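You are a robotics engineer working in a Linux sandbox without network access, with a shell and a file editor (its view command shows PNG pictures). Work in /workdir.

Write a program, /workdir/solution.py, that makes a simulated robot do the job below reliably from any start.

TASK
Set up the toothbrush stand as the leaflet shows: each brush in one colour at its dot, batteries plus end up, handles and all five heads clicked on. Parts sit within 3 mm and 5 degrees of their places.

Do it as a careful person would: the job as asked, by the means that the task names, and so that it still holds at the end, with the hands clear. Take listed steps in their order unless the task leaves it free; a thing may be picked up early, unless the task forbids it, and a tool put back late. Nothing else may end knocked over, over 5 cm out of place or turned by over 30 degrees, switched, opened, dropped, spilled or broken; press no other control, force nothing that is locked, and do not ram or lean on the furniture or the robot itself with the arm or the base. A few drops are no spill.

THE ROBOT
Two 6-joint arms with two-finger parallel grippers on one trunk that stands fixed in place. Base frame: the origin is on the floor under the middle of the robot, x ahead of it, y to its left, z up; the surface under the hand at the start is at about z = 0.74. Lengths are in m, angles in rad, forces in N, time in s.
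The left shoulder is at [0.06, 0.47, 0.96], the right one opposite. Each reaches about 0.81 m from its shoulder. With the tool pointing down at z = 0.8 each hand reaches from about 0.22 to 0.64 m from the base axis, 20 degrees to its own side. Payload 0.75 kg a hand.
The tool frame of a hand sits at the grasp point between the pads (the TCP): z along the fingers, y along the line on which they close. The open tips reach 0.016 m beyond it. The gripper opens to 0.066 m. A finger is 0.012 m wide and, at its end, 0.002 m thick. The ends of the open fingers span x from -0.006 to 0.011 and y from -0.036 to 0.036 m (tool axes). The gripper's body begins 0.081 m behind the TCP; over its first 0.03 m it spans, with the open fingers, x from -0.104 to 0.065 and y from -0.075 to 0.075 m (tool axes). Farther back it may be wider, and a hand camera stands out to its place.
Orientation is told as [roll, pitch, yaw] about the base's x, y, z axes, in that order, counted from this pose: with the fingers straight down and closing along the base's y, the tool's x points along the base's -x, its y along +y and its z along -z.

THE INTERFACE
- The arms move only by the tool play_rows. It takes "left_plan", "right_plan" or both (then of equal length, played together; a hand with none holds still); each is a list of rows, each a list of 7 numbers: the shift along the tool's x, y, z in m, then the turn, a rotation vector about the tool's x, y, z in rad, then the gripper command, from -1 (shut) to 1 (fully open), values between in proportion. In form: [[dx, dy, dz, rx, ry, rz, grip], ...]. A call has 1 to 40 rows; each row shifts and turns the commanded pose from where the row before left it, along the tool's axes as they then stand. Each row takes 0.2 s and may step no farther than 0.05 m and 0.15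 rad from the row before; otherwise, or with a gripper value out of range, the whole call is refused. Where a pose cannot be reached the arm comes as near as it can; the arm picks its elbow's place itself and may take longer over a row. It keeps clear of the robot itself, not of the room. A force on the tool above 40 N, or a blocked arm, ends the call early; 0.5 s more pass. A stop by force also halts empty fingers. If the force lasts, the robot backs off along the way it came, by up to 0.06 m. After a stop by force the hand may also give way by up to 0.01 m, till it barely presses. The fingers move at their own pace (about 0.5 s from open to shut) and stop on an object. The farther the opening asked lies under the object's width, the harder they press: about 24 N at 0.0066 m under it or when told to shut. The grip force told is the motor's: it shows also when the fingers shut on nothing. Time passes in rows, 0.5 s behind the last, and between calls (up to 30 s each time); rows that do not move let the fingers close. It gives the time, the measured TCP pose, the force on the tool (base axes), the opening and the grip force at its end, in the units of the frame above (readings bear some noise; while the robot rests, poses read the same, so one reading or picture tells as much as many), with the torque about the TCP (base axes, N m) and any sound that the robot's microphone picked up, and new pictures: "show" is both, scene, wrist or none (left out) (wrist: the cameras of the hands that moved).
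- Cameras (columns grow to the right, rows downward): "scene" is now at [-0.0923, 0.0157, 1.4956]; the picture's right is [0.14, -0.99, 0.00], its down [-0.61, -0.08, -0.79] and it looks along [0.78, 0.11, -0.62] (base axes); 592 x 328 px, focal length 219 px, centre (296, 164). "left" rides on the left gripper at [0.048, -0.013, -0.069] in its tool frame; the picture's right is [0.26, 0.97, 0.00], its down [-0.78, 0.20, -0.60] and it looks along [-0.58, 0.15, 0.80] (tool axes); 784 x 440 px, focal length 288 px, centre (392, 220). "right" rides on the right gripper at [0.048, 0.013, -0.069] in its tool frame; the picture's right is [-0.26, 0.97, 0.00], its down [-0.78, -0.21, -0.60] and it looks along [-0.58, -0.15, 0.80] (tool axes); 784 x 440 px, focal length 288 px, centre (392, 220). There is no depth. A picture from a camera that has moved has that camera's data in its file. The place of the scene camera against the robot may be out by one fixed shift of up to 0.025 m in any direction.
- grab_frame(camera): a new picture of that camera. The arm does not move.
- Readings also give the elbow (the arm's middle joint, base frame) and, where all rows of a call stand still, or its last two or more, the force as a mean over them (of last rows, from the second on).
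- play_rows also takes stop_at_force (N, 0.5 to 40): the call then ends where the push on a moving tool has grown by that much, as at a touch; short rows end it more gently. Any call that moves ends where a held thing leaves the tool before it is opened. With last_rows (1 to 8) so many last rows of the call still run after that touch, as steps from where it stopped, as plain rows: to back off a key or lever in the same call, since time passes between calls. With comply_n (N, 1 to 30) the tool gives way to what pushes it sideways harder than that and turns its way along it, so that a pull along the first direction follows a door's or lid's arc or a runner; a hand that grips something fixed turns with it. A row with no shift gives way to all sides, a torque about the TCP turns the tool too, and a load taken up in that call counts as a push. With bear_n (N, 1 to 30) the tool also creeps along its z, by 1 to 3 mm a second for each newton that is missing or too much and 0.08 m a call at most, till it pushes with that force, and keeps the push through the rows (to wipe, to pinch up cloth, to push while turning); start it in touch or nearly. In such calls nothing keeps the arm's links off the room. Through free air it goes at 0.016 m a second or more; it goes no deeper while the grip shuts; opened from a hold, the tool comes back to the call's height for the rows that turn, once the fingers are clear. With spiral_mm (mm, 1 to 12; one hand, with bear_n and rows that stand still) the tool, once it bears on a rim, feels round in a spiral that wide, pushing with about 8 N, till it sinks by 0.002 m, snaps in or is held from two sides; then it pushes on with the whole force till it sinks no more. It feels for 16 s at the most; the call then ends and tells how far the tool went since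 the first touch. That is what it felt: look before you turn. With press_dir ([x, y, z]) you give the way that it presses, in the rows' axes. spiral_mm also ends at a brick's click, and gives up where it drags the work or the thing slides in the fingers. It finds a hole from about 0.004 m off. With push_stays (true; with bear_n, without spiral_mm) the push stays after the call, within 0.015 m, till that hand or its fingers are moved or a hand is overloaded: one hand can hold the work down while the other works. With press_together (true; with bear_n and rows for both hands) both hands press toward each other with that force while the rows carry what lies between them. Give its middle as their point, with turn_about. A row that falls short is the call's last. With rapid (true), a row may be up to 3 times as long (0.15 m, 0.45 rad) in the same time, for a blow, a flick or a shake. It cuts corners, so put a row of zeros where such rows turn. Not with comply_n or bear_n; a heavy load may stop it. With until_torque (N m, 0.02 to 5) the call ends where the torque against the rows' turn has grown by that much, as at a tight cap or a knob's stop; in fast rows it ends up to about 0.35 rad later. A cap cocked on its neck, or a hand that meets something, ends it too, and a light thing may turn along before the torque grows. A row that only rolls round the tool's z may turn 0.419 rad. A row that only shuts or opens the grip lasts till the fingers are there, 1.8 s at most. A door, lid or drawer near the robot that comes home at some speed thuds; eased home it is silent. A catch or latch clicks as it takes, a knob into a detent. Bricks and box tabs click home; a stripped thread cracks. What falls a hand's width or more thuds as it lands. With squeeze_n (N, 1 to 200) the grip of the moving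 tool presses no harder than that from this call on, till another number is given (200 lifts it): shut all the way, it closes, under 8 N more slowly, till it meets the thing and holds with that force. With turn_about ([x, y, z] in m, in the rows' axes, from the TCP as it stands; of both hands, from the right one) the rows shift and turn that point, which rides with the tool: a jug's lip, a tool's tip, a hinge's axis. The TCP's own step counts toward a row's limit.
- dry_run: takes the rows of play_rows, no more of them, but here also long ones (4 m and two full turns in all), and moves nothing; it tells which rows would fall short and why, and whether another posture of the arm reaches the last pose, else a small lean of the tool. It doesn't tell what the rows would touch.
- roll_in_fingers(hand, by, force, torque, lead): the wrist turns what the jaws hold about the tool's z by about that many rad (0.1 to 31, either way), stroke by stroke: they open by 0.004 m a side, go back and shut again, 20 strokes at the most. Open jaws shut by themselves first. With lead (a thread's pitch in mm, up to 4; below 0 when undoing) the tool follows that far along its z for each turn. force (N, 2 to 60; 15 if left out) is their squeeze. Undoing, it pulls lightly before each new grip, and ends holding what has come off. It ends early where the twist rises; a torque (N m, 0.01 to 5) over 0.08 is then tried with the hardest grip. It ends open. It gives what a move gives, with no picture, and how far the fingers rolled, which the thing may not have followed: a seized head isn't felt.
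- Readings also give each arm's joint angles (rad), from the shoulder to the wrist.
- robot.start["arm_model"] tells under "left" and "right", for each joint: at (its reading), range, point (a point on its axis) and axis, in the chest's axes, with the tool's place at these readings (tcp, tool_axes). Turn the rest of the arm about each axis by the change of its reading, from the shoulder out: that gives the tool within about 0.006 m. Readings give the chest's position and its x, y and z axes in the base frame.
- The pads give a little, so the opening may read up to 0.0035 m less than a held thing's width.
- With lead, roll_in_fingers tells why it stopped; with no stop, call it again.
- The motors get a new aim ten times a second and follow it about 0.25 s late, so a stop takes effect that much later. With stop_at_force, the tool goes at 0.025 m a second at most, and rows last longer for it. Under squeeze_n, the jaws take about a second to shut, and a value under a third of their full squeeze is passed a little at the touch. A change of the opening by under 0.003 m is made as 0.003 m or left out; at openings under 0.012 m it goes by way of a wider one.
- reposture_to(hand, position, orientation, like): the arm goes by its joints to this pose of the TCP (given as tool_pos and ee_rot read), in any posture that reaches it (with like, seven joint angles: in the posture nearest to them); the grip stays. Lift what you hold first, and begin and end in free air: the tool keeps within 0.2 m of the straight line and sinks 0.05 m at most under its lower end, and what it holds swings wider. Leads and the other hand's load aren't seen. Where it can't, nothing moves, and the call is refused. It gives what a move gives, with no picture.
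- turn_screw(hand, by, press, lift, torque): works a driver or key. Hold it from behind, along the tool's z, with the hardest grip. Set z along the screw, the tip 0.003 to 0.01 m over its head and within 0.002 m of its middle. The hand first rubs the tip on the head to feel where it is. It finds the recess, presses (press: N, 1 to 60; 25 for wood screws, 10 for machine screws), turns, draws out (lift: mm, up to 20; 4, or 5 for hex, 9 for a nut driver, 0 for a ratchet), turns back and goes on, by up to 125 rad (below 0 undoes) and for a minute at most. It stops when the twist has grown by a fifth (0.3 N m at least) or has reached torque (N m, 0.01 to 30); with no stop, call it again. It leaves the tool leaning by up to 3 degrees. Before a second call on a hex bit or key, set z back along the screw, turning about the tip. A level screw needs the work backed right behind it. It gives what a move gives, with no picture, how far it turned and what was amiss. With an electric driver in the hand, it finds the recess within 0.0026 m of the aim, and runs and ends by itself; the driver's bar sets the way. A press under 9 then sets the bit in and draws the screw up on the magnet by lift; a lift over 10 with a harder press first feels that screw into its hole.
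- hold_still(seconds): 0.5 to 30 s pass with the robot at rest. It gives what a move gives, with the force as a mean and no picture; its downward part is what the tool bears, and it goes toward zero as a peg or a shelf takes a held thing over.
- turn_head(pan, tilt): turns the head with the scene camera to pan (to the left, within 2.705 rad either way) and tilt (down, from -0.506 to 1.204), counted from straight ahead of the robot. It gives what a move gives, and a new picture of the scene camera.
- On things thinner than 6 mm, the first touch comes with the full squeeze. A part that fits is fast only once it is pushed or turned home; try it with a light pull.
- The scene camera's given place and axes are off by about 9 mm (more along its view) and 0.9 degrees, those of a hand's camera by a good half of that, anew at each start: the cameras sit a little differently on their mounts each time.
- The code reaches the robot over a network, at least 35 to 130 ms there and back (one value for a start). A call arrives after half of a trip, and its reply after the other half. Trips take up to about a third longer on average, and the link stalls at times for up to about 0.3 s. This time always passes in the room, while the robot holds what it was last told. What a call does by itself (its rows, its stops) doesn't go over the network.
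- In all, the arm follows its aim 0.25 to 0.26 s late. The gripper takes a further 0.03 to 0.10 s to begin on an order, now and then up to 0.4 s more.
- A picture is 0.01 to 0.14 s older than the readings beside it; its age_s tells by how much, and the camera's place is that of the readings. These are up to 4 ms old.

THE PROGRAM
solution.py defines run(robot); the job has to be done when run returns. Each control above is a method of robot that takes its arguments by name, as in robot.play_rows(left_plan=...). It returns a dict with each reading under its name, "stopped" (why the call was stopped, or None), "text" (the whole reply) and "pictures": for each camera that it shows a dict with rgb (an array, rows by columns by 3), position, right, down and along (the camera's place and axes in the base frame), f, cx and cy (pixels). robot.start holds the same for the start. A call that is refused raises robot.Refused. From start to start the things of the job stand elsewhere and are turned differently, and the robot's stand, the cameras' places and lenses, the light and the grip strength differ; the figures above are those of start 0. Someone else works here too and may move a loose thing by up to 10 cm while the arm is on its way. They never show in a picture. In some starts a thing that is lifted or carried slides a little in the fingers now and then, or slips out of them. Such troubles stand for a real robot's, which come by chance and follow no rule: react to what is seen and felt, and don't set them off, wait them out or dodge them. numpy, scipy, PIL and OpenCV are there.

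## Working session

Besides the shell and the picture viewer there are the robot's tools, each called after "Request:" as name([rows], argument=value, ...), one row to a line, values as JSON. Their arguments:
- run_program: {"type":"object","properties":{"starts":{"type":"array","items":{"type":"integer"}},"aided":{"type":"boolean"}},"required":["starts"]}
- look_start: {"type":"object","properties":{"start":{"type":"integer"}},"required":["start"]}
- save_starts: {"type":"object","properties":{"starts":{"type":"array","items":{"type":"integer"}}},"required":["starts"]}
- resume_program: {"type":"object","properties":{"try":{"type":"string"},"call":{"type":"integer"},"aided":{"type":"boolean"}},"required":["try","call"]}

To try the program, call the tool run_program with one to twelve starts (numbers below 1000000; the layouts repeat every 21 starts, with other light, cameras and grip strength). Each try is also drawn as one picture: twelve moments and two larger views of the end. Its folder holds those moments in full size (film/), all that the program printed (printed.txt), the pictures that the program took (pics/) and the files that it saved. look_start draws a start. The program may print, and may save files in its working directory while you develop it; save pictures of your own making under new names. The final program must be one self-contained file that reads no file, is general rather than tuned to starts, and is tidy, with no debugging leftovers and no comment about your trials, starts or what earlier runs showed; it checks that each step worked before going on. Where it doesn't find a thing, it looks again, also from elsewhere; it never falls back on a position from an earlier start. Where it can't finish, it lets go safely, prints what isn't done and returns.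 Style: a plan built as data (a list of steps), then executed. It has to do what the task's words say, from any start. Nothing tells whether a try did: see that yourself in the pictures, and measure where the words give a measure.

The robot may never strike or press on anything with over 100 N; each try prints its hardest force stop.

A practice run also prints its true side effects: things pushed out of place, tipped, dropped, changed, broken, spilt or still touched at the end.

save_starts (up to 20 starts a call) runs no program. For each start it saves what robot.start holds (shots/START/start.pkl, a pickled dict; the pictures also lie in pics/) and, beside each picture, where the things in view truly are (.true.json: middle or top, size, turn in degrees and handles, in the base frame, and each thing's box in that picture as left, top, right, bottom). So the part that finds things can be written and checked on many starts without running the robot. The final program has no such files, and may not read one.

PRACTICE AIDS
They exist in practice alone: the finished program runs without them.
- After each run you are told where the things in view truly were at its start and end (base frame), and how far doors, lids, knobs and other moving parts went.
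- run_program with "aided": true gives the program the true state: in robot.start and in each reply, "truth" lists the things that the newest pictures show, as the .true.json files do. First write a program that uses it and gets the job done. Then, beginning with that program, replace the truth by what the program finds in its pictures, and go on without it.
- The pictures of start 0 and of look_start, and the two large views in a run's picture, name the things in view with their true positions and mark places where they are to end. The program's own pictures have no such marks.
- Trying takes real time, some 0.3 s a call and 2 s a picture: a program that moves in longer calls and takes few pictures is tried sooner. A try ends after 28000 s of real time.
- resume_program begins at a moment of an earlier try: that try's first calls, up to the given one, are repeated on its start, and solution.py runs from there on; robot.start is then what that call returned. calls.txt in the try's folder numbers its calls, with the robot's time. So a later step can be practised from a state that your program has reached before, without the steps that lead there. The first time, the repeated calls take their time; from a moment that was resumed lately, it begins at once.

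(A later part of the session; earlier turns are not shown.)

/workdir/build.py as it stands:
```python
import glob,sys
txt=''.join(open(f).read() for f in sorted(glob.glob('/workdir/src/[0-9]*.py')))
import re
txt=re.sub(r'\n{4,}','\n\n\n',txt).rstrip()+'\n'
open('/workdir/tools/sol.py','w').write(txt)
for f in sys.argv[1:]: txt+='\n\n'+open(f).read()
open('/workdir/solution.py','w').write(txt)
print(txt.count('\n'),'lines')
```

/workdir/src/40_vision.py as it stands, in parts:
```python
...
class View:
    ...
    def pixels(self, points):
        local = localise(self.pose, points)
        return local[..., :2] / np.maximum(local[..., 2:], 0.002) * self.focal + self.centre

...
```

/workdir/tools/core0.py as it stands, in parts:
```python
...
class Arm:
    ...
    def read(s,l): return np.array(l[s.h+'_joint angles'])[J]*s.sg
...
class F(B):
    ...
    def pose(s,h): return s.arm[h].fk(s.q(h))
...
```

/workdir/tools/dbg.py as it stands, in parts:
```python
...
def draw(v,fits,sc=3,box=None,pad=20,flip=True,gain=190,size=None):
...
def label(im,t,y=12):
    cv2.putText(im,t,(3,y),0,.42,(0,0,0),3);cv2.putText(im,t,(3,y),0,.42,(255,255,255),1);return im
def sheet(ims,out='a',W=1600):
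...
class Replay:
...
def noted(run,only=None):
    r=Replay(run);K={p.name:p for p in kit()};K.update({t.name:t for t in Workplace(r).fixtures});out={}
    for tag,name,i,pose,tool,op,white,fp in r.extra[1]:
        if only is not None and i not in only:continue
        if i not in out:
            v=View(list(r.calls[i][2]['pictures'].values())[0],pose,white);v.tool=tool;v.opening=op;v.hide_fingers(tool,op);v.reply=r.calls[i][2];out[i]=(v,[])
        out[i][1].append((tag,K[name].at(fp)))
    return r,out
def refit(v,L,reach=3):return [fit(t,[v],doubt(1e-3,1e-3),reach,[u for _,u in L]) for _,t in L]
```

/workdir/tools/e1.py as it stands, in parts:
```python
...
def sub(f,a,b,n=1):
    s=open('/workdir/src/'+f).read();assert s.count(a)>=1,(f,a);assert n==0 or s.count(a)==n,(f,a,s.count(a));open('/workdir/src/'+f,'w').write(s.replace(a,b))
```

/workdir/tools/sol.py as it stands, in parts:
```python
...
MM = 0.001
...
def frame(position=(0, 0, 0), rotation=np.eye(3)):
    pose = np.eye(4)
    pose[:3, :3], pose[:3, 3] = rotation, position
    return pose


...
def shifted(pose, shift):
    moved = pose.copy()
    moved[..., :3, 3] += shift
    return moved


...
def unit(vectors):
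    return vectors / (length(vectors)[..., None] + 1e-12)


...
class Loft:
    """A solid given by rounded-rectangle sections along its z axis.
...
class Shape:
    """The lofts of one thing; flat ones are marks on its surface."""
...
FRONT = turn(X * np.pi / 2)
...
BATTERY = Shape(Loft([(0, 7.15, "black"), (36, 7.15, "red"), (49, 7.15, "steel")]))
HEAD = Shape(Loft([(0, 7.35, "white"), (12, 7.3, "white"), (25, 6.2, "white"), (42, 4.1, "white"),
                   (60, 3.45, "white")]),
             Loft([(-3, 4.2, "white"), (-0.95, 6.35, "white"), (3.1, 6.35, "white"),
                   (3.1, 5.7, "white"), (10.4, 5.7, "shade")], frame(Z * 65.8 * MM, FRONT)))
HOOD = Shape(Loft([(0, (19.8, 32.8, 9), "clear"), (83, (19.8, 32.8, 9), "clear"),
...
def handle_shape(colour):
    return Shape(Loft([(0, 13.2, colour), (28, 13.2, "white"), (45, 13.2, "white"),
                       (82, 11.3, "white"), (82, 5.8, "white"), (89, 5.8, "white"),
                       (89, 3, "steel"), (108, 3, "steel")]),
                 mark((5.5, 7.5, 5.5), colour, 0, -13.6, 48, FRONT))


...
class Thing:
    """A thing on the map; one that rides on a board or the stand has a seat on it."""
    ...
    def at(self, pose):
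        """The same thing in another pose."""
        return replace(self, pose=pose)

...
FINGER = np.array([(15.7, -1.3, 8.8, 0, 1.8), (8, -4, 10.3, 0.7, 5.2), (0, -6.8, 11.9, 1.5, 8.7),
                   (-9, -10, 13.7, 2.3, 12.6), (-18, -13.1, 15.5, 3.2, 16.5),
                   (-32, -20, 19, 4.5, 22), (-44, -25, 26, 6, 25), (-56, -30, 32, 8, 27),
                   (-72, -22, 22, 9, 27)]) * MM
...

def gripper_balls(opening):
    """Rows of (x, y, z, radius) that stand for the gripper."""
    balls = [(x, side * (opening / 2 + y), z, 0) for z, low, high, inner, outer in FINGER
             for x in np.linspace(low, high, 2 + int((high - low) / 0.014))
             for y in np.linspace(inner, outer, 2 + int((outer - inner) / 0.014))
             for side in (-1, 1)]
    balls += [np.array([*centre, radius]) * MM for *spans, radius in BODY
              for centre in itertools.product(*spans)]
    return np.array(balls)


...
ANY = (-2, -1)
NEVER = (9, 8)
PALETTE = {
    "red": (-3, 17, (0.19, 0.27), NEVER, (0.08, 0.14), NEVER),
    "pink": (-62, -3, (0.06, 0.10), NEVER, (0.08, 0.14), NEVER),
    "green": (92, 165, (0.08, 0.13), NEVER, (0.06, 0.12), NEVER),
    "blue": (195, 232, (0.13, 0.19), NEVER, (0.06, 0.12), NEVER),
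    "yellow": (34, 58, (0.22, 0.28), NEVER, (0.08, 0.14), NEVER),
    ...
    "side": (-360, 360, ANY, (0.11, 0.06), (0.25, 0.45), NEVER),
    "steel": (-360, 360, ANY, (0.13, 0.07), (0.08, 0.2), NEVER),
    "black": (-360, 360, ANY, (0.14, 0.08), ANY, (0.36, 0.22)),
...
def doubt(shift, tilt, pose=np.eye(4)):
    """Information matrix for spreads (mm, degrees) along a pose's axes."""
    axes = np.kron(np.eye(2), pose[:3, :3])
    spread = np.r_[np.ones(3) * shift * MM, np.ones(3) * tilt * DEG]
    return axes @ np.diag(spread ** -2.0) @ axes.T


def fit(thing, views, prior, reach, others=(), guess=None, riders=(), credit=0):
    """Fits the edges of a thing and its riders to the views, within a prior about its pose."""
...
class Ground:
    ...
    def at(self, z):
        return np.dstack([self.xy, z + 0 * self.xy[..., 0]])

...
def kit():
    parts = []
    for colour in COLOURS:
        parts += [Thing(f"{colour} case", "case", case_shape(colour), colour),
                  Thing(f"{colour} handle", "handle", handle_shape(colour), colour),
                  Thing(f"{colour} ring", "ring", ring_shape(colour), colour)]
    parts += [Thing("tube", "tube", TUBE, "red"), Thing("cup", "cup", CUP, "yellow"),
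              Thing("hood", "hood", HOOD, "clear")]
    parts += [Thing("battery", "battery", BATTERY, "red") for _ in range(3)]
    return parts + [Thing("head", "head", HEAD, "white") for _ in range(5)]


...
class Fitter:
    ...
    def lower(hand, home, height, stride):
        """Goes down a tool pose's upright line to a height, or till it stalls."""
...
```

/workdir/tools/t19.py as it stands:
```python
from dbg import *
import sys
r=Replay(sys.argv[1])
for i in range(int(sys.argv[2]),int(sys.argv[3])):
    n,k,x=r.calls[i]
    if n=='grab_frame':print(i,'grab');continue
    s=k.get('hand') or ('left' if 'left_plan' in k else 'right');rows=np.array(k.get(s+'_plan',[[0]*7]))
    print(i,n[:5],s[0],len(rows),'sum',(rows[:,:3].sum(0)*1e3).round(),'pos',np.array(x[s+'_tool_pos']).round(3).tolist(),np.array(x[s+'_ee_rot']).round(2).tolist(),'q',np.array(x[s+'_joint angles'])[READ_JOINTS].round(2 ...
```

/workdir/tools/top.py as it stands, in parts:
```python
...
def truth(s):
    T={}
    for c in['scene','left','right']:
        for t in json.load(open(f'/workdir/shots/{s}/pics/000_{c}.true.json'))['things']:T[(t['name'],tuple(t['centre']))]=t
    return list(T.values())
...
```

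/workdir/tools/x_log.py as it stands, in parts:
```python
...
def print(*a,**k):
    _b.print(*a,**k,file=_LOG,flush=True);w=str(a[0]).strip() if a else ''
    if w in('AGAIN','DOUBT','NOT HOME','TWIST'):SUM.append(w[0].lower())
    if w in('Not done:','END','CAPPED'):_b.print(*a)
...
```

```bash
cd /workdir/tools; cat > t35.py <<'E'
from dbg import *
import sys
ims=[]
for a in sys.argv[1:]:
    run,js=a.split(':');js=[int(j) for j in js.split(',')]
    r,N=noted(run,js)
    for j in js:
        v,L=N[j];t=[t for g,t in L if g in('held','side')][0]
        u=v.pixels(t.pose[:3,3]).astype(int)
        box=(max(u[0]-60,0),max(u[1]-110,0),min(u[0]+60,784),min(u[1]+110,440))
        ims.append(label(draw(v,refit(v,[l for l in L if l[0]!='slip']),box=box,size=(400,700)),f'{run[-2:]} {j}'))
sheet(ims)
E
python t35.py 029_start55:751,752,819,820; grep -hE "^\s+\[(75[12]|819|820)\]" ../runs/029_start55/trace.txt; for s in 42 44 46 48 50 51 53 54 55 57 58 59; do echo -n "$s: "; grep -E "\]side (head|.* ring)" ../runs/029_start$s/trace.txt | sed 's/.*n[0-9]* \[//; s/\].*//' | awk '{printf "%s ", $3}' | cut -c1-200; echo; done
```

```text
  [751]held head m0.89/0.91 n72 [-0.  -0.  -0.5] [ 0.9 -3.  -0.3]
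  [751]stand stand m0.98/0.98 n68 [0.2 0.5 0.1] [ 0.  -0.1  0.1]
  [751]base pink handle m0.67/0.62 n93 [0.8 0.8 0. ] [-0.1  0.   0. ]
  [752]stand stand m0.00/0.00 n0 [0. 0. 0.] [0. 0. 0.]
  [752]base pink handle m0.76/0.59 n40 [ 1.  -0.1 -0. ] [-0.2 -0.  -0. ]
  [752]side head m0.90/0.90 n33 [-0.7  2.5 -3.3] [-1.4 -1.  -0.1]
  [819]held head m0.71/0.72 n109 [ 0.1  0.  -0. ] [-0.1  0.1  0. ]
  [819]stand stand m0.99/0.99 n67 [-0.2  1.6  0.8] [ 0. -0.  0.]
  [819]base pink handle m0.68/0.69 n132 [0.7 0.4 0.2] [-0.2 -0.1  0. ]
  [820]stand stand m0.00/0.00 n0 [0. 0. 0.] [0. 0. 0.]
  [820]base pink handle m0.80/0.62 n40 [-0.   0.4 -0. ] [-0.2  0.   0. ]
  [820]side head m0.72/0.72 n25 [-0.8  2.2 -2.2] [-0.1 -0.1 -0. ]
42: -0.3 0.3 0.6 -0.4 0.1 -0.5 -0.4 -0.5 0.5 -0.6 0.8 -1. -1.1 0.8 1.1 0.2 -0.4 0.6 -2.3 -2.3 -2.4 -2.4 -2.2 -2.2 -2.6 -2.4 -2.9 -1.6 -1.8 -0.5 -1.2 -1.2 -0.7 -1.3 -0.8 -1.3 -1.2 -1. -1.6 -0.8 -0.8 -1.4 -

44: 0.5 0.6 0.3 -0.9 -1.2 0.1 0.5 1.6 2.2 2.3 1.9 0.3 2.5 -0.2 0.6 2.6 0.6 0.6 -0.3 0.9 -0.8 -0.8 -3.3 -3.3 -2.1 -2.8 -2.7 -2.5 4.1 4.1 -1.8 -2.2 0.7 -0.4 2. -0.6 -1.2 5.3 -1.4 4.3 3.6 -0.6 0.5 5.5 3.7 5.

46: 0.5 0.4 0.2 -0. -0.8 -0.1 -0.1 0.5 -0. -0.4 0.6 0.5 0.3 0.5 0.4 -0.3 -0.6 -1.4 -1.4 -1.5 -0.4 -0.7 -0.6 -0.7 -1.5 -1.1 -1.1 -1. -0.9 -1.3 -0.6 -0.7 -0.7 -1.2 0.1 

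48: 0.5 0.5 0.4 -2.3 0.1 -0.4 -0.4 -0.2 0.9 -1.8 -0.3 0. 0.8 0.5 0.5 -0.9 0.3 -0.6 -0.7 -0.7 -1.5 0.1 -0.5 -0.1 0. -0. -0.4 -0.6 -1.2 -1. -1.9 -1.2 -1.2 -1.1 -1.8 -0.1 -0.4 -0.5 -0.5 -0.6 0.3 -0.1 

50: 0.2 0.1 0. 0.2 0.5 0.2 -0.4 0.6 0.3 -0.7 -0.2 -0.5 -0.6 1.3 0.6 0.7 0.1 -0.4 -0.1 -0.2 0.3 -0.3 -0.3 0.3 0.6 0.1 -0.2 -0.1 1. -0.3 -0.8 -0.8 -1.6 -2.1 0.9 0.9 1.2 1.2 1. -0.5 -0.5 -0.5 -0.6 -0.6 1.4 

51: 0.6 1.2 1.8 0.8 1.1 1.2 0.5 1.5 2.7 2.9 2.5 2.2 0.3 3.3 3.2 3.5 1.8 1. 0.7 2.4 1. 0.7 -0.6 2.7 1.5 0.3 0.8 0.4 -0.2 0.2 0.4 0.4 0.7 0.7 0.9 0.8 0.9 2.3 2.1 -2.1 -2.2 -1.4 -1. -1.4 0.5 0.8 -0. -1.4 0.1

53: 0.3 2.4 2.6 -0.6 2.2 2. 1.5 3.4 2.6 -1.2 -0.4 -1.2 1.2 -0.3 0. 2. 2.8 0.8 0.3 0.9 1.7 -0.5 2.4 2.1 -0.3 -0.6 -0.2 -0.4 -1.2 -0.8 -1.1 0.1 -0.1 -0.8 -0.9 -1.4 -1.4 -1.3 -0.1 -0. -0.8 -0.8 -1.5 -1.3 -1.

54: 2. 2.1 2.6 2.1 1.7 -0.6 -0. 0.1 0.2 -0.7 -0.1 0. 0.1 0.3 0. 2. 0.3 -1.1 0.2 -0.2 -0.2 -0.2 0.9 0.6 0.8 1. 0.4 -1.3 1. 1.3 1.1 1.1 -1. -1. -0.8 -2.1 -0.6 -0.1 -0.5 -0.5 -0.4 0. 

55: 0.1 -1. 0.2 0.7 1. 1. -0.1 -0.1 -0.1 0.2 0. -0. 0.3 0.1 -0.1 0.1 -1. -1. -1.9 -3. -2.6 -2.7 -2.1 -3.3 -2. -1.8 -1.6 -1.7 -2.2 -1. 0.5 -0.5 -0.4 -0. -1. -1.6 -2.2 -1.9 -0.3 -0.6 -0.8 -0.9 -0.5 

57: 0. 0.5 0.9 0.8 0.6 -0.1 0.6 0.5 0.6 0.4 -0.2 0. 0.2 1.8 1.2 1. 0.1 -0. -1.8 -0.5 -1.3 -1.3 -1.1 -0.6 -1.1 -1.2 -1.3 -1.2 -0.3 -1.7 -1.4 -1.5 -2.3 -1.7 

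58: 0.5 0.4 0.6 0.7 0.2 0.3 0.3 0.5 0.2 -1.8 -0.2 0.6 0.7 0.9 0.9 0.2 -0.6 

59: 0.1 -0. -0.5 -0.5 0.2 -0.4 -0.7 -0.6 -0.7 0.7 -0. -0.5 -0.5 -1.3 0.9 0.2 0.7 0.2 -0.4 -0.4 -0.1 -1.7 -1.2 -2.2 0.3 -1.1 -0.1 -1. 1.6 -0.7 -1.5 -1.9 -2.1 -0.4 -0.4 -0.4 -0.3 -0.4 0.2 -0.7 -0.7 -0.7 -0.
```

View /workdir/view/a.png

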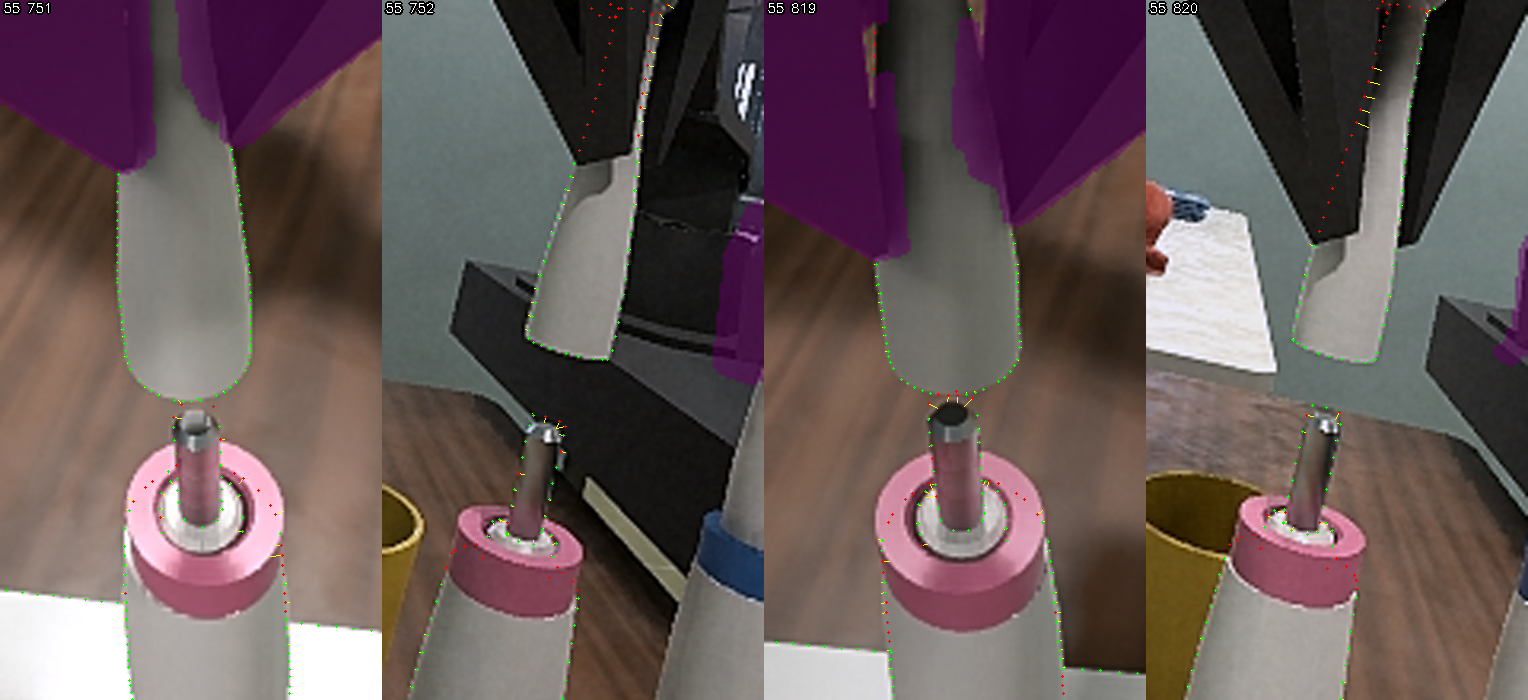

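```bash
cd /workdir/tools; awk '/call 935 /{f=1} f' ../runs/029_start57/trace.txt | head -16 | cut -c1-200; python t19.py 029_start57 1244 1264 | cut -c1-200; python t32.py 029_start57:951,965,1244,1248,1250 2>&1 | tail -1; sed -n 1,60p ../runs/029_start57/calls.txt | head -0; grep -n "left the tool" ../runs/029_start55/trace.txt ../runs/029_start48/trace.txt ../runs/028_start7/printed.txt ../runs/026_start26/printed.txt | cut -c1-220
```

```text
STEP head hood head [('right', 0.0, 16, 13), ('left', 0.1, 24, 13)] call 935 t1817 cpu169
  [937]board peg board m0.84/0.92 n236 [-2.2 -1.3 -0.4] [0.7 0.1 0. ]
  [937]pre head m0.83/0.83 n103 [-0.6  0.6  1.5] [ 0.4 -0.1  0. ]
  [941]pre head m0.51/0.52 n179 [-0.   0.1  0.5] [ 0.2 -0.4  0. ]
 at [-1.84  1.13 -1.53]
  [943]pre head m0.57/0.57 n178 [0.2 0.2 0.1] [ 0.3 -0.3  0. ]
 at [ 0.14 -0.01 -0.91]
 grip [ 0.5  0.5  0.5  1.4 -1.7  0.3] 13.0 29.1
 lift [-0.5, 0.3, -2.9] [-1.31 -0.36 -1.82]
  [947]held head m0.64/0.64 n122 [ 0.2  0.1 -0.2] [ 0.7 -0.5 -0.2]
  [949]held head m0.71/0.71 n110 [0.  0.1 0.1] [-0.1  0.3  0. ]
   6:5.9(1) [-1.3  0. ]   4:4.8(1) [-0.9  0.5]   2:3.4(2) [-0.5  2. ]   0:1.0(1) [-0.2  1.9]   -2:-1.0(5) [-0.4  1.6]   -4:-0.6(7) [0. 2.]   -6:-0.6(11) [0.1 2.2]
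STEP head hood head [('left', 0.1, 24, 13)] call 961 t1865 cpu171
  [965]pre head m0.28/0.28 n116 [-1.9  2.5  1.2] [-0.1  0.   0. ]
TROUBLE Lost('the head is not where it was') 966
TROUBLE DeadEnd('the head was not found') 1193
1244 grab
1245 play_ r 6 sum [0. 0. 0.] pos [0.608, -0.142, 0.784] [0.01, -0.51, 0.82] q [0.49, 0.93, 1.1, 0.28, 0.65, -0.52] F [4.0, 2.0, -0.0] 26  
1246 play_ r 8 sum [-16.  -2. -21.] pos [0.608, -0.142, 0.801] [0.0, -0.51, 0.82] q [0.49, 0.9, 1.09, 0.26, 0.68, -0.51] F [3.0, 1.0, -3.0] 26  
1247 play_ r 3 sum [-10.  -0. -17.] pos [0.609, -0.142, 0.82] [0.0, -0.51, 0.82] q [0.49, 0.87, 1.08, 0.25, 0.72, -0.49] F [2.0, 2.0, -3.0] 26  
1248 grab
1249 play_ r 37 sum [  4. 328.  47.] pos [0.301, -0.03, 0.815] [0.02, -0.59, 1.94] q [0.87, 0.58, 1.7, 0.82, 0.74, -1.66] F [-1.0, -1.0, 10.0] 26  
1250 grab
1251 play_ r 17 sum [ 9. -0. 14.] pos [0.3, -0.032, 0.798] [0.04, -0.58, 1.92] q [0.87, 0.62, 1.7, 0.84, 0.73, -1.68] F [1.0, -0.0, 2.0] 9  stopped in row 8 (right hand): the held thing left the tool;
1252 play_ r 4 sum [-10.  -6. -10.] pos [0.302, -0.031, 0.799] [0.03, -0.59, 1.93] q [0.87, 0.62, 1.7, 0.84, 0.73, -1.69] F [-0.0, 0.0, -4.0] 9  
1253 play_ r 8 sum [-27.  -3. -39.] pos [0.304, -0.029, 0.848] [0.01, -0.6, 1.94] q [0.87, 0.52, 1.69, 0.77, 0.79, -1.6] F [0.0, 0.0, -4.0] 9  
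1254 play_ r 27 sum [ 335. -321. -346.] pos [0.324, -0.554, 1.041] [-0.01, -0.0, -0.34] q [-0.3, -0.27, 1.92, -0.01, 1.49, 0.04] F [3.0, -0.0, 1.0] 9  
1255 repos r 1 sum [0. 0. 0.] pos [0.322, -0.556, 1.034] [-0.04, 0.04, -0.35] q [-0.29, -0.24, 1.92, -0.04, 1.5, 0.06] F [-1.0, 0.0, -2.0] 9  
1256 play_ r 38 sum [-291.  126.  291.] pos [0.229, -0.127, 0.808] [0.07, -0.59, 3.1] q [0.9, 0.62, 1.66, 0.43, 1.31, -2.43] F [1.0, 0.0, 2.0] 9  
1257 grab
1258 play_ r 15 sum [ 9. -1. 14.] pos [0.233, -0.128, 0.798] [0.05, -0.58, 3.09] q [0.89, 0.64, 1.67, 0.44, 1.28, -2.45] F [2.0, -1.0, 16.0] 8  
1259 play_ r 15 sum [-1.  1.  5.] pos [0.221, -0.127, 0.792] [0.07, -0.6, 3.1] q [0.91, 0.65, 1.68, 0.45, 1.28, -2.45] F [-2.0, -0.0, 14.0] 8  
1260 play_ r 15 sum [ 2.  2. -1.] pos [0.225, -0.13, 0.788] [0.08, -0.59, 3.1] q [0.9, 0.66, 1.68, 0.44, 1.28, -2.45] F [-1.0, -2.0, 7.0] 8  
1261 play_ r 3 sum [ 1. -0.  0.] pos [0.227, -0.131, 0.784] [0.08, -0.59, 3.1] q [0.9, 0.67, 1.68, 0.44, 1.27, -2.46] F [-3.0, -0.0, 1.0] 0  stopped in row 3 (right hand): the held thing left the tool
1262 play_ r 3 sum [ 1. -3. -7.] pos [0.227, -0.131, 0.784] [0.08, -0.59, 3.1] q [0.9, 0.67, 1.67, 0.44, 1.27, -2.46] F [0.0, -1.0, -1.0] 0  
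1263 play_ r 8 sum [-23.  -0. -41.] pos [0.231, -0.128, 0.83] [0.06, -0.58, 3.1] q [0.9, 0.57, 1.66, 0.42, 1.35, -2.42] F [1.0, 1.0, -2.0] 0  
KeyError: 951
../runs/029_start55/trace.txt:5:TROUBLE Stopped('the left hand was stopped: stopped in row 26 (left hand): the held thing left the tool; the commanded pose is now the measured one') 115
../runs/029_start48/trace.txt:6:TROUBLE Stopped('the right hand was stopped: stopped in row 6 (right hand): the held thing left the tool; the commanded pose is now the measured one') 116
../runs/028_start7/printed.txt:5:TROUBLE Stopped('the left hand was stopped: stopped in row 34 (left hand): the held thing left the tool; the commanded pose is now the measured one') 118
../runs/028_start7/printed.txt:9:TROUBLE Stopped('the left hand was stopped: stopped in row 21 (left hand): the held thing left the tool; the commanded pose is now the measured one') 152
../runs/026_start26/printed.txt:486:TROUBLE Stopped('the left hand was stopped: stopped in row 13 (left hand): the held thing left the tool; the commanded pose is now the measured one') 835
```

```bash
cd /workdir/tools; python - <<'E'
from dbg import *
r,N=noted('029_start57',[949,965])
ims=[label(draw(N[j][0],refit(*N[j]),box=(252,60,532,380),size=(400,460)),str(j)) for j in (949,965)]
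I=[(i,x) for c,l,x,i in r.shots if 965<i<=1000][:6]
ims+=[label(list(x['pictures'].values())[0]['rgb'][::-1,::-1,::-1].copy(),str(i)) for i,x in I[:5]]
sheet(ims)
print([t for t in r.truth.values() if 'head' in t['name']][-3:], N[965][1][0][1].pose[:3,3])
E
```

```text
[{'name': 'brush head', 'centre': [0.487, -0.042, 0.912], 'size': [0.015, 0.018, 0.072], 'yaw': 125.0, 'tilt': 1, 'foot_top_z': [0.876, 0.949]}, {'name': 'brush head', 'centre': [0.487, -0.04, 0.912], 'size': [0.015, 0.018, 0.072], 'yaw': 125.0, 'tilt': 0, 'foot_top_z': [0.876, 0.949]}, {'name': 'brush head', 'centre': [0.455, 0.004, 0.912], 'size': [0.015, 0.018, 0.072], 'yaw': 128.0, 'tilt': 0, 'foot_top_z': [0.876, 0.949]}] [ 0.3  -0.01  0.74]
```

View /workdir/view/a.png

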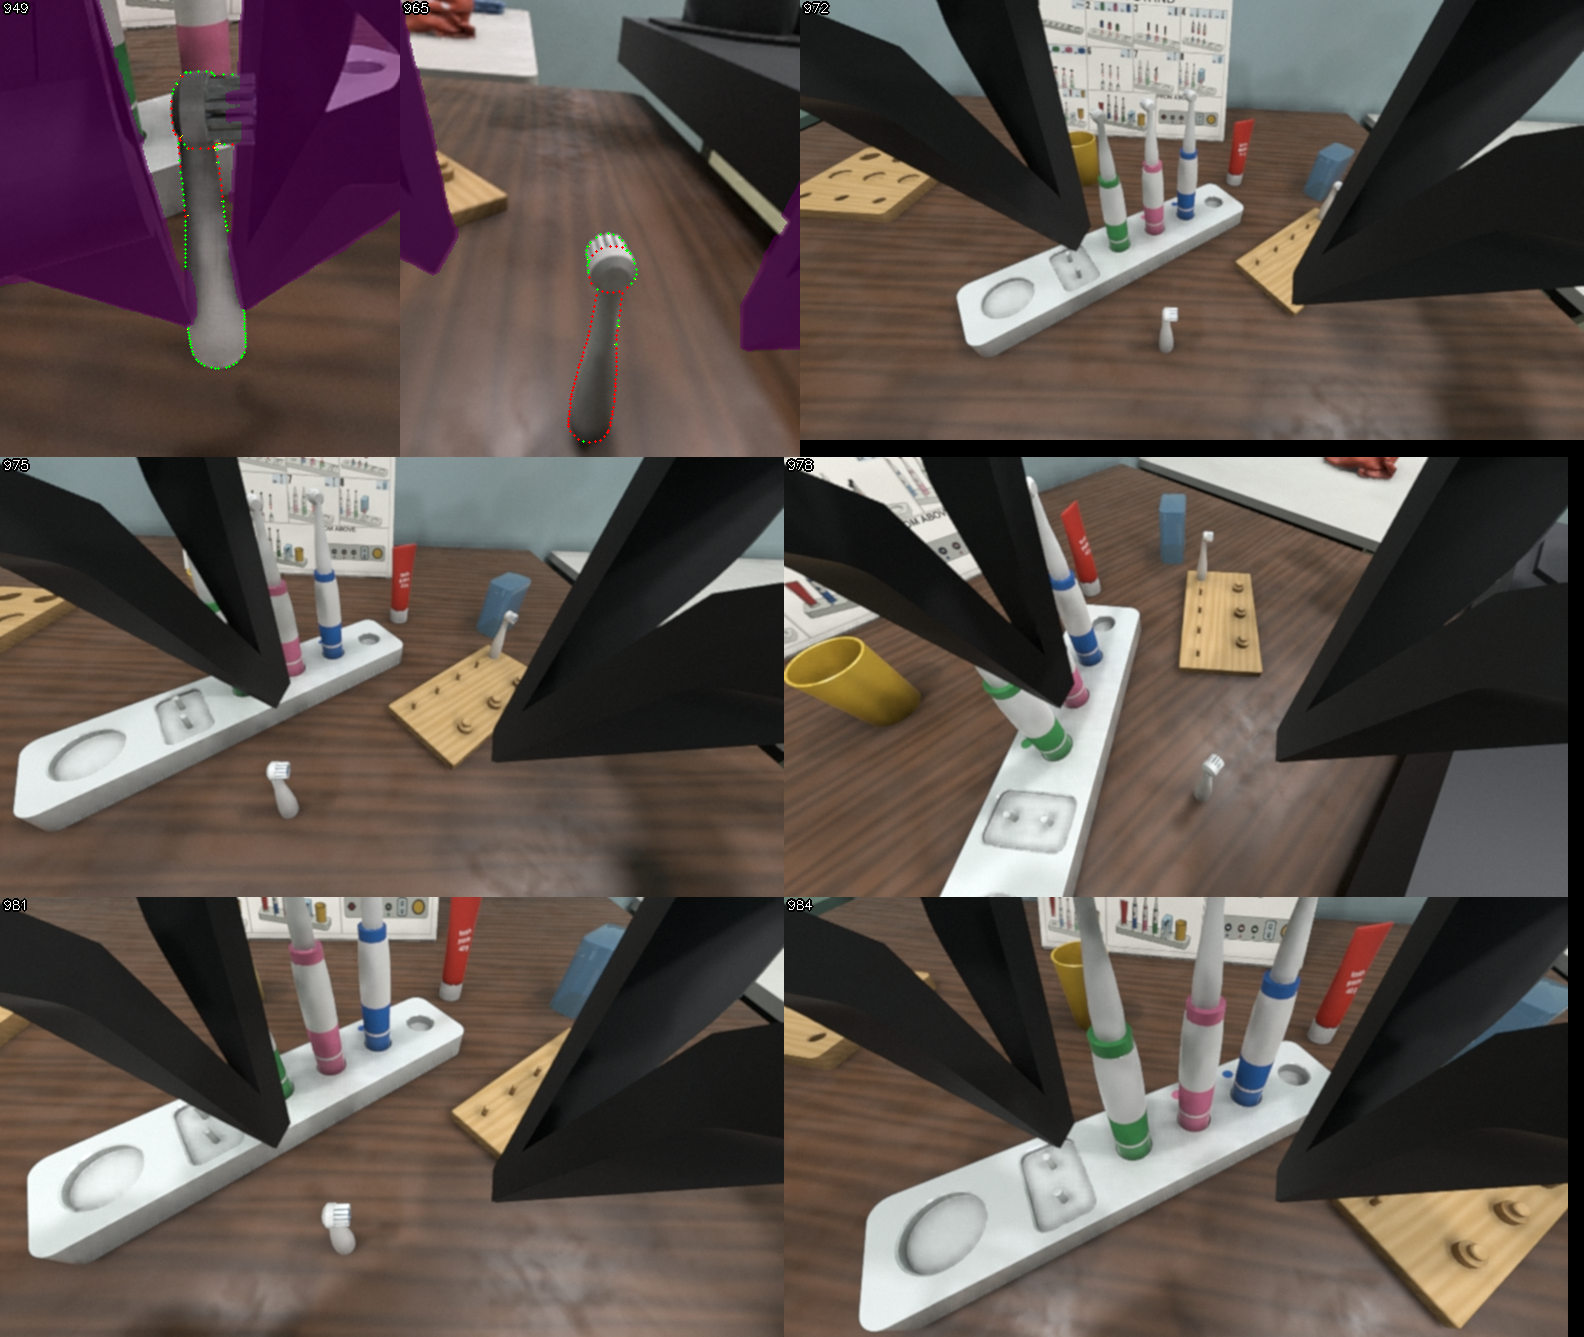

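```bash
cd /workdir; cp -r src src_029; cat > /tmp/e.py <<'E'
exec(open('/workdir/tools/e1.py').read())
# finer fingers for the part's own clearance
sub('30_arm','''def gripper_balls(opening):
    """Rows of (x, y, z, radius) that stand for the gripper."""
    balls = [(x, side * (opening / 2 + y), z, 0) for z, low, high, inner, outer in FINGER
             for x in np.linspace(low, high, 2 + int((high - low) / 0.014))
             for y in np.linspace(inner, outer, 2 + int((outer - inner) / 0.014))
             for side in (-1, 1)]''','''def gripper_balls(opening, spacing=0.014):
    """Rows of (x, y, z, radius) that stand for the gripper."""
    sections = [section for upper, lower in zip(FINGER, FINGER[1:]) for section in
                np.linspace(upper, lower, 1 + int((upper[0] - lower[0]) / spacing), endpoint=False)]
    balls = [(x, side * (opening / 2 + y), z, 0)
             for z, low, high, inner, outer in [*sections, FINGER[-1]]
             for x in np.linspace(low, high, 2 + int((high - low) / spacing))
             for y in np.linspace(inner, outer, 2 + int((outer - inner) / 0.014))
             for side in (-1, 1)]''')
sub('20_shapes','(89, 3, "steel"), (108, 3, "steel")]','(89, 3, "steel"), (106.8, 3, "steel"), (108, 2, "steel")]')
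sub('20_shapes','''HEAD = Shape(Loft([(0, 7.35, "white"), (12, 7.3, "white"), (25, 6.2, "white"), (42, 4.1, "white"),
                   (60, 3.45, "white")]),
             Loft([(-3, 4.2, "white"), (-0.95, 6.35, "white"), (3.1, 6.35, "white"),
                   (3.1, 5.7, "white"), (10.4, 5.7, "shade")], frame(Z * 65.8 * MM, FRONT)))''','''HEAD = Shape(Loft([(0, 7.35, "grey"), (12, 7.3, "grey"), (25, 6.2, "grey"), (42, 4.1, "grey"),
                   (60, 3.45, "grey")]),
             Loft([(-3, 4.2, "grey"), (-0.95, 6.35, "grey"), (3.1, 6.35, "grey"),
                   (3.1, 5.7, "grey"), (10.4, 5.7, "shade")], frame(Z * 65.8 * MM, FRONT)))''')
sub('40_vision','''    "steel": (''','''    "grey": (-360, 360, ANY, (0.10, 0.055), (0.12, 0.26), NEVER),
    "steel": (''')
sub('60_world','Thing("head", "head", HEAD, "white")','Thing("head", "head", HEAD, "grey")')
E
cat tools/e1.py; python /tmp/e.py; python build.py tools/x_log.py; cd tools; cat > t36.py <<'E'
from dbg import *
import sol,sys
rng=np.random.default_rng(0)
for run in sys.argv[1:]:
    r=Replay(run);J=sorted({n[2] for n in r.extra[1] if n[1]=='head' and n[0] in('pre','held','side')});J=J[:90:3]+([965] if run.endswith('57') else [])
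    r,N=noted(run,J);R={}
    for j in J:
        v,L=N[j];g,t=[(g,t) for g,t in L if t.kind=='head'][0];o=[]
        for pal in ((-360,360,ANY,(0.11,0.06),(0.25,0.45),NEVER),(-360, 360, ANY, (0.10, 0.055), (0.12, 0.26), NEVER)):
            sol.PALETTE['grey']=pal;f=fit(t,[v],doubt(1,1),4,[],credit=.3);o.append(f.match)
        o.append(fit(t.at(f.pose),[v],doubt(.01,.01),3,[],credit=1).match)
        o.append(fit(t.at(shifted(t.pose,unit(v.pose[:3,0]*[1,1,0])*.02)),[v],doubt(2,1),6,[],credit=.3).match)
        R.setdefault(g,[]).append(o)
    for g,o in R.items():print(run,g,np.mean(o,0),np.min(o,0),np.max(o,0)[3])
    if run.endswith('57'):print(R['pre'][-1])
E
python t36.py 029_start57 029_start42 029_start53 029_start59
```

```text
import re
def sub(f,a,b,n=1):
    s=open('/workdir/src/'+f).read();assert s.count(a)>=1,(f,a);assert n==0 or s.count(a)==n,(f,a,s.count(a));open('/workdir/src/'+f,'w').write(s.replace(a,b))
2689 lines
029_start57 pre [0.55 0.55 0.86 0.07] [0.29 0.29 0.73 0.  ] 0.1410744009051735
029_start57 held [0.71 0.71 0.89 0.19] [0.6  0.6  0.82 0.  ] 0.6059252062807392
029_start57 side [0.61 0.61 0.8  0.13] [0.5 0.5 0.7 0.1] 0.15008469424715215
[np.float64(0.2883335239086414), np.float64(0.2883335239086414), np.float64(0.7267420622646917), np.float64(0.0020830328400812986)]
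029_start42 pre [0.8  0.8  0.91 0.12] [0.74 0.74 0.88 0.06] 0.1987833189504951
029_start42 held [0.75 0.75 0.94 0.19] [0.46 0.46 0.87 0.03] 0.5475056749498713
029_start42 side [0.54 0.54 0.76 0.26] [0.41 0.41 0.67 0.18] 0.4122261005818811
029_start53 pre [0.82 0.82 0.91 0.06] [0.8  0.8  0.89 0.02] 0.09621831838161454
029_start53 held [0.74 0.74 0.91 0.22] [0.58 0.58 0.84 0.02] 0.5135050070237416
029_start53 side [0.54 0.54 0.73 0.24] [0.47 0.47 0.64 0.07] 0.5459512343463357
029_start59 pre [0.71 0.71 0.91 0.02] [0.53 0.53 0.88 0.  ] 0.05869101167750803
029_start59 held [0.72 0.72 0.91 0.03] [0.59 0.59 0.88 0.  ] 0.11239636076673949
029_start59 side [0.56 0.56 0.77 0.11] [0.33 0.33 0.62 0.08] 0.1782048896519667Traceback (most recent call last):
  File "/tmp/e.py", line 3, in <module>
    sub('30_arm','''def gripper_balls(opening):
    ~~~^^^^^^^^^^^^^^^^^^^^^^^^^^^^^^^^^^^^^^^^
        """Rows of (x, y, z, radius) that stand for the gripper."""
        ^^^^^^^^^^^^^^^^^^^^^^^^^^^^^^^^^^^^^^^^^^^^^^^^^^^^^^^^^^^
    ...<10 lines>...
                 for y in np.linspace(inner, outer, 2 + int((outer - inner) / 0.014))
                 ^^^^^^^^^^^^^^^^^^^^^^^^^^^^^^^^^^^^^^^^^^^^^^^^^^^^^^^^^^^^^^^^^^^^
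                 for side in (-1, 1)]''')
                 ^^^^^^^^^^^^^^^^^^^^^^^^
  File "<string>", line 3, in sub
FileNotFoundError: [Errno 2] No such file or directory: '/workdir/src/30_arm'
```

```bash
cd /workdir; cat > tools/e1.py <<'E'
import re
def sub(f,a,b,n=1):
    f='/workdir/src/'+f+('' if f.endswith('.py') else '.py')
    s=open(f).read();assert s.count(a)>=1,(f,a);assert n==0 or s.count(a)==n,(f,a,s.count(a));open(f,'w').write(s.replace(a,b))
def between(f,a,b,new):
    f='/workdir/src/'+f+'.py';s=open(f).read();i=s.index(a);j=s.index(b,i) if b else len(s);open(f,'w').write(s[:i]+new+s[j:])
E
sed -i 's/spacing=0.014)/spacing=0.015)/' /tmp/e.py; python /tmp/e.py; python build.py tools/x_log.py; cd tools; python t36.py 029_start57 029_start42 029_start59
```

```text
2693 lines
029_start57 pre [0.55 0.61 0.86 0.07] [0.29 0.38 0.73 0.  ] 0.14726449325735605
029_start57 held [0.71 0.83 0.89 0.17] [0.6  0.74 0.83 0.  ] 0.6004036439672404
029_start57 side [0.61 0.6  0.8  0.13] [0.5  0.51 0.69 0.12] 0.14730434731151978
[np.float64(0.2883335239086414), np.float64(0.37726079528472334), np.float64(0.7280379924956987), np.float64(0.003429073212294189)]
029_start42 pre [0.8  0.83 0.91 0.12] [0.74 0.78 0.88 0.06] 0.22332466851570162
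029_start42 held [0.75 0.78 0.94 0.21] [0.46 0.5  0.87 0.03] 0.5703062091036961
029_start42 side [0.54 0.56 0.75 0.25] [0.41 0.39 0.65 0.17] 0.3534957914104327
029_start59 pre [0.71 0.73 0.91 0.02] [0.53 0.58 0.87 0.  ] 0.05712046370835989
029_start59 held [0.72 0.76 0.91 0.03] [0.59 0.62 0.9  0.  ] 0.12289705429614951
029_start59 side [0.56 0.59 0.78 0.11] [0.33 0.32 0.64 0.08] 0.15534033592808552
```

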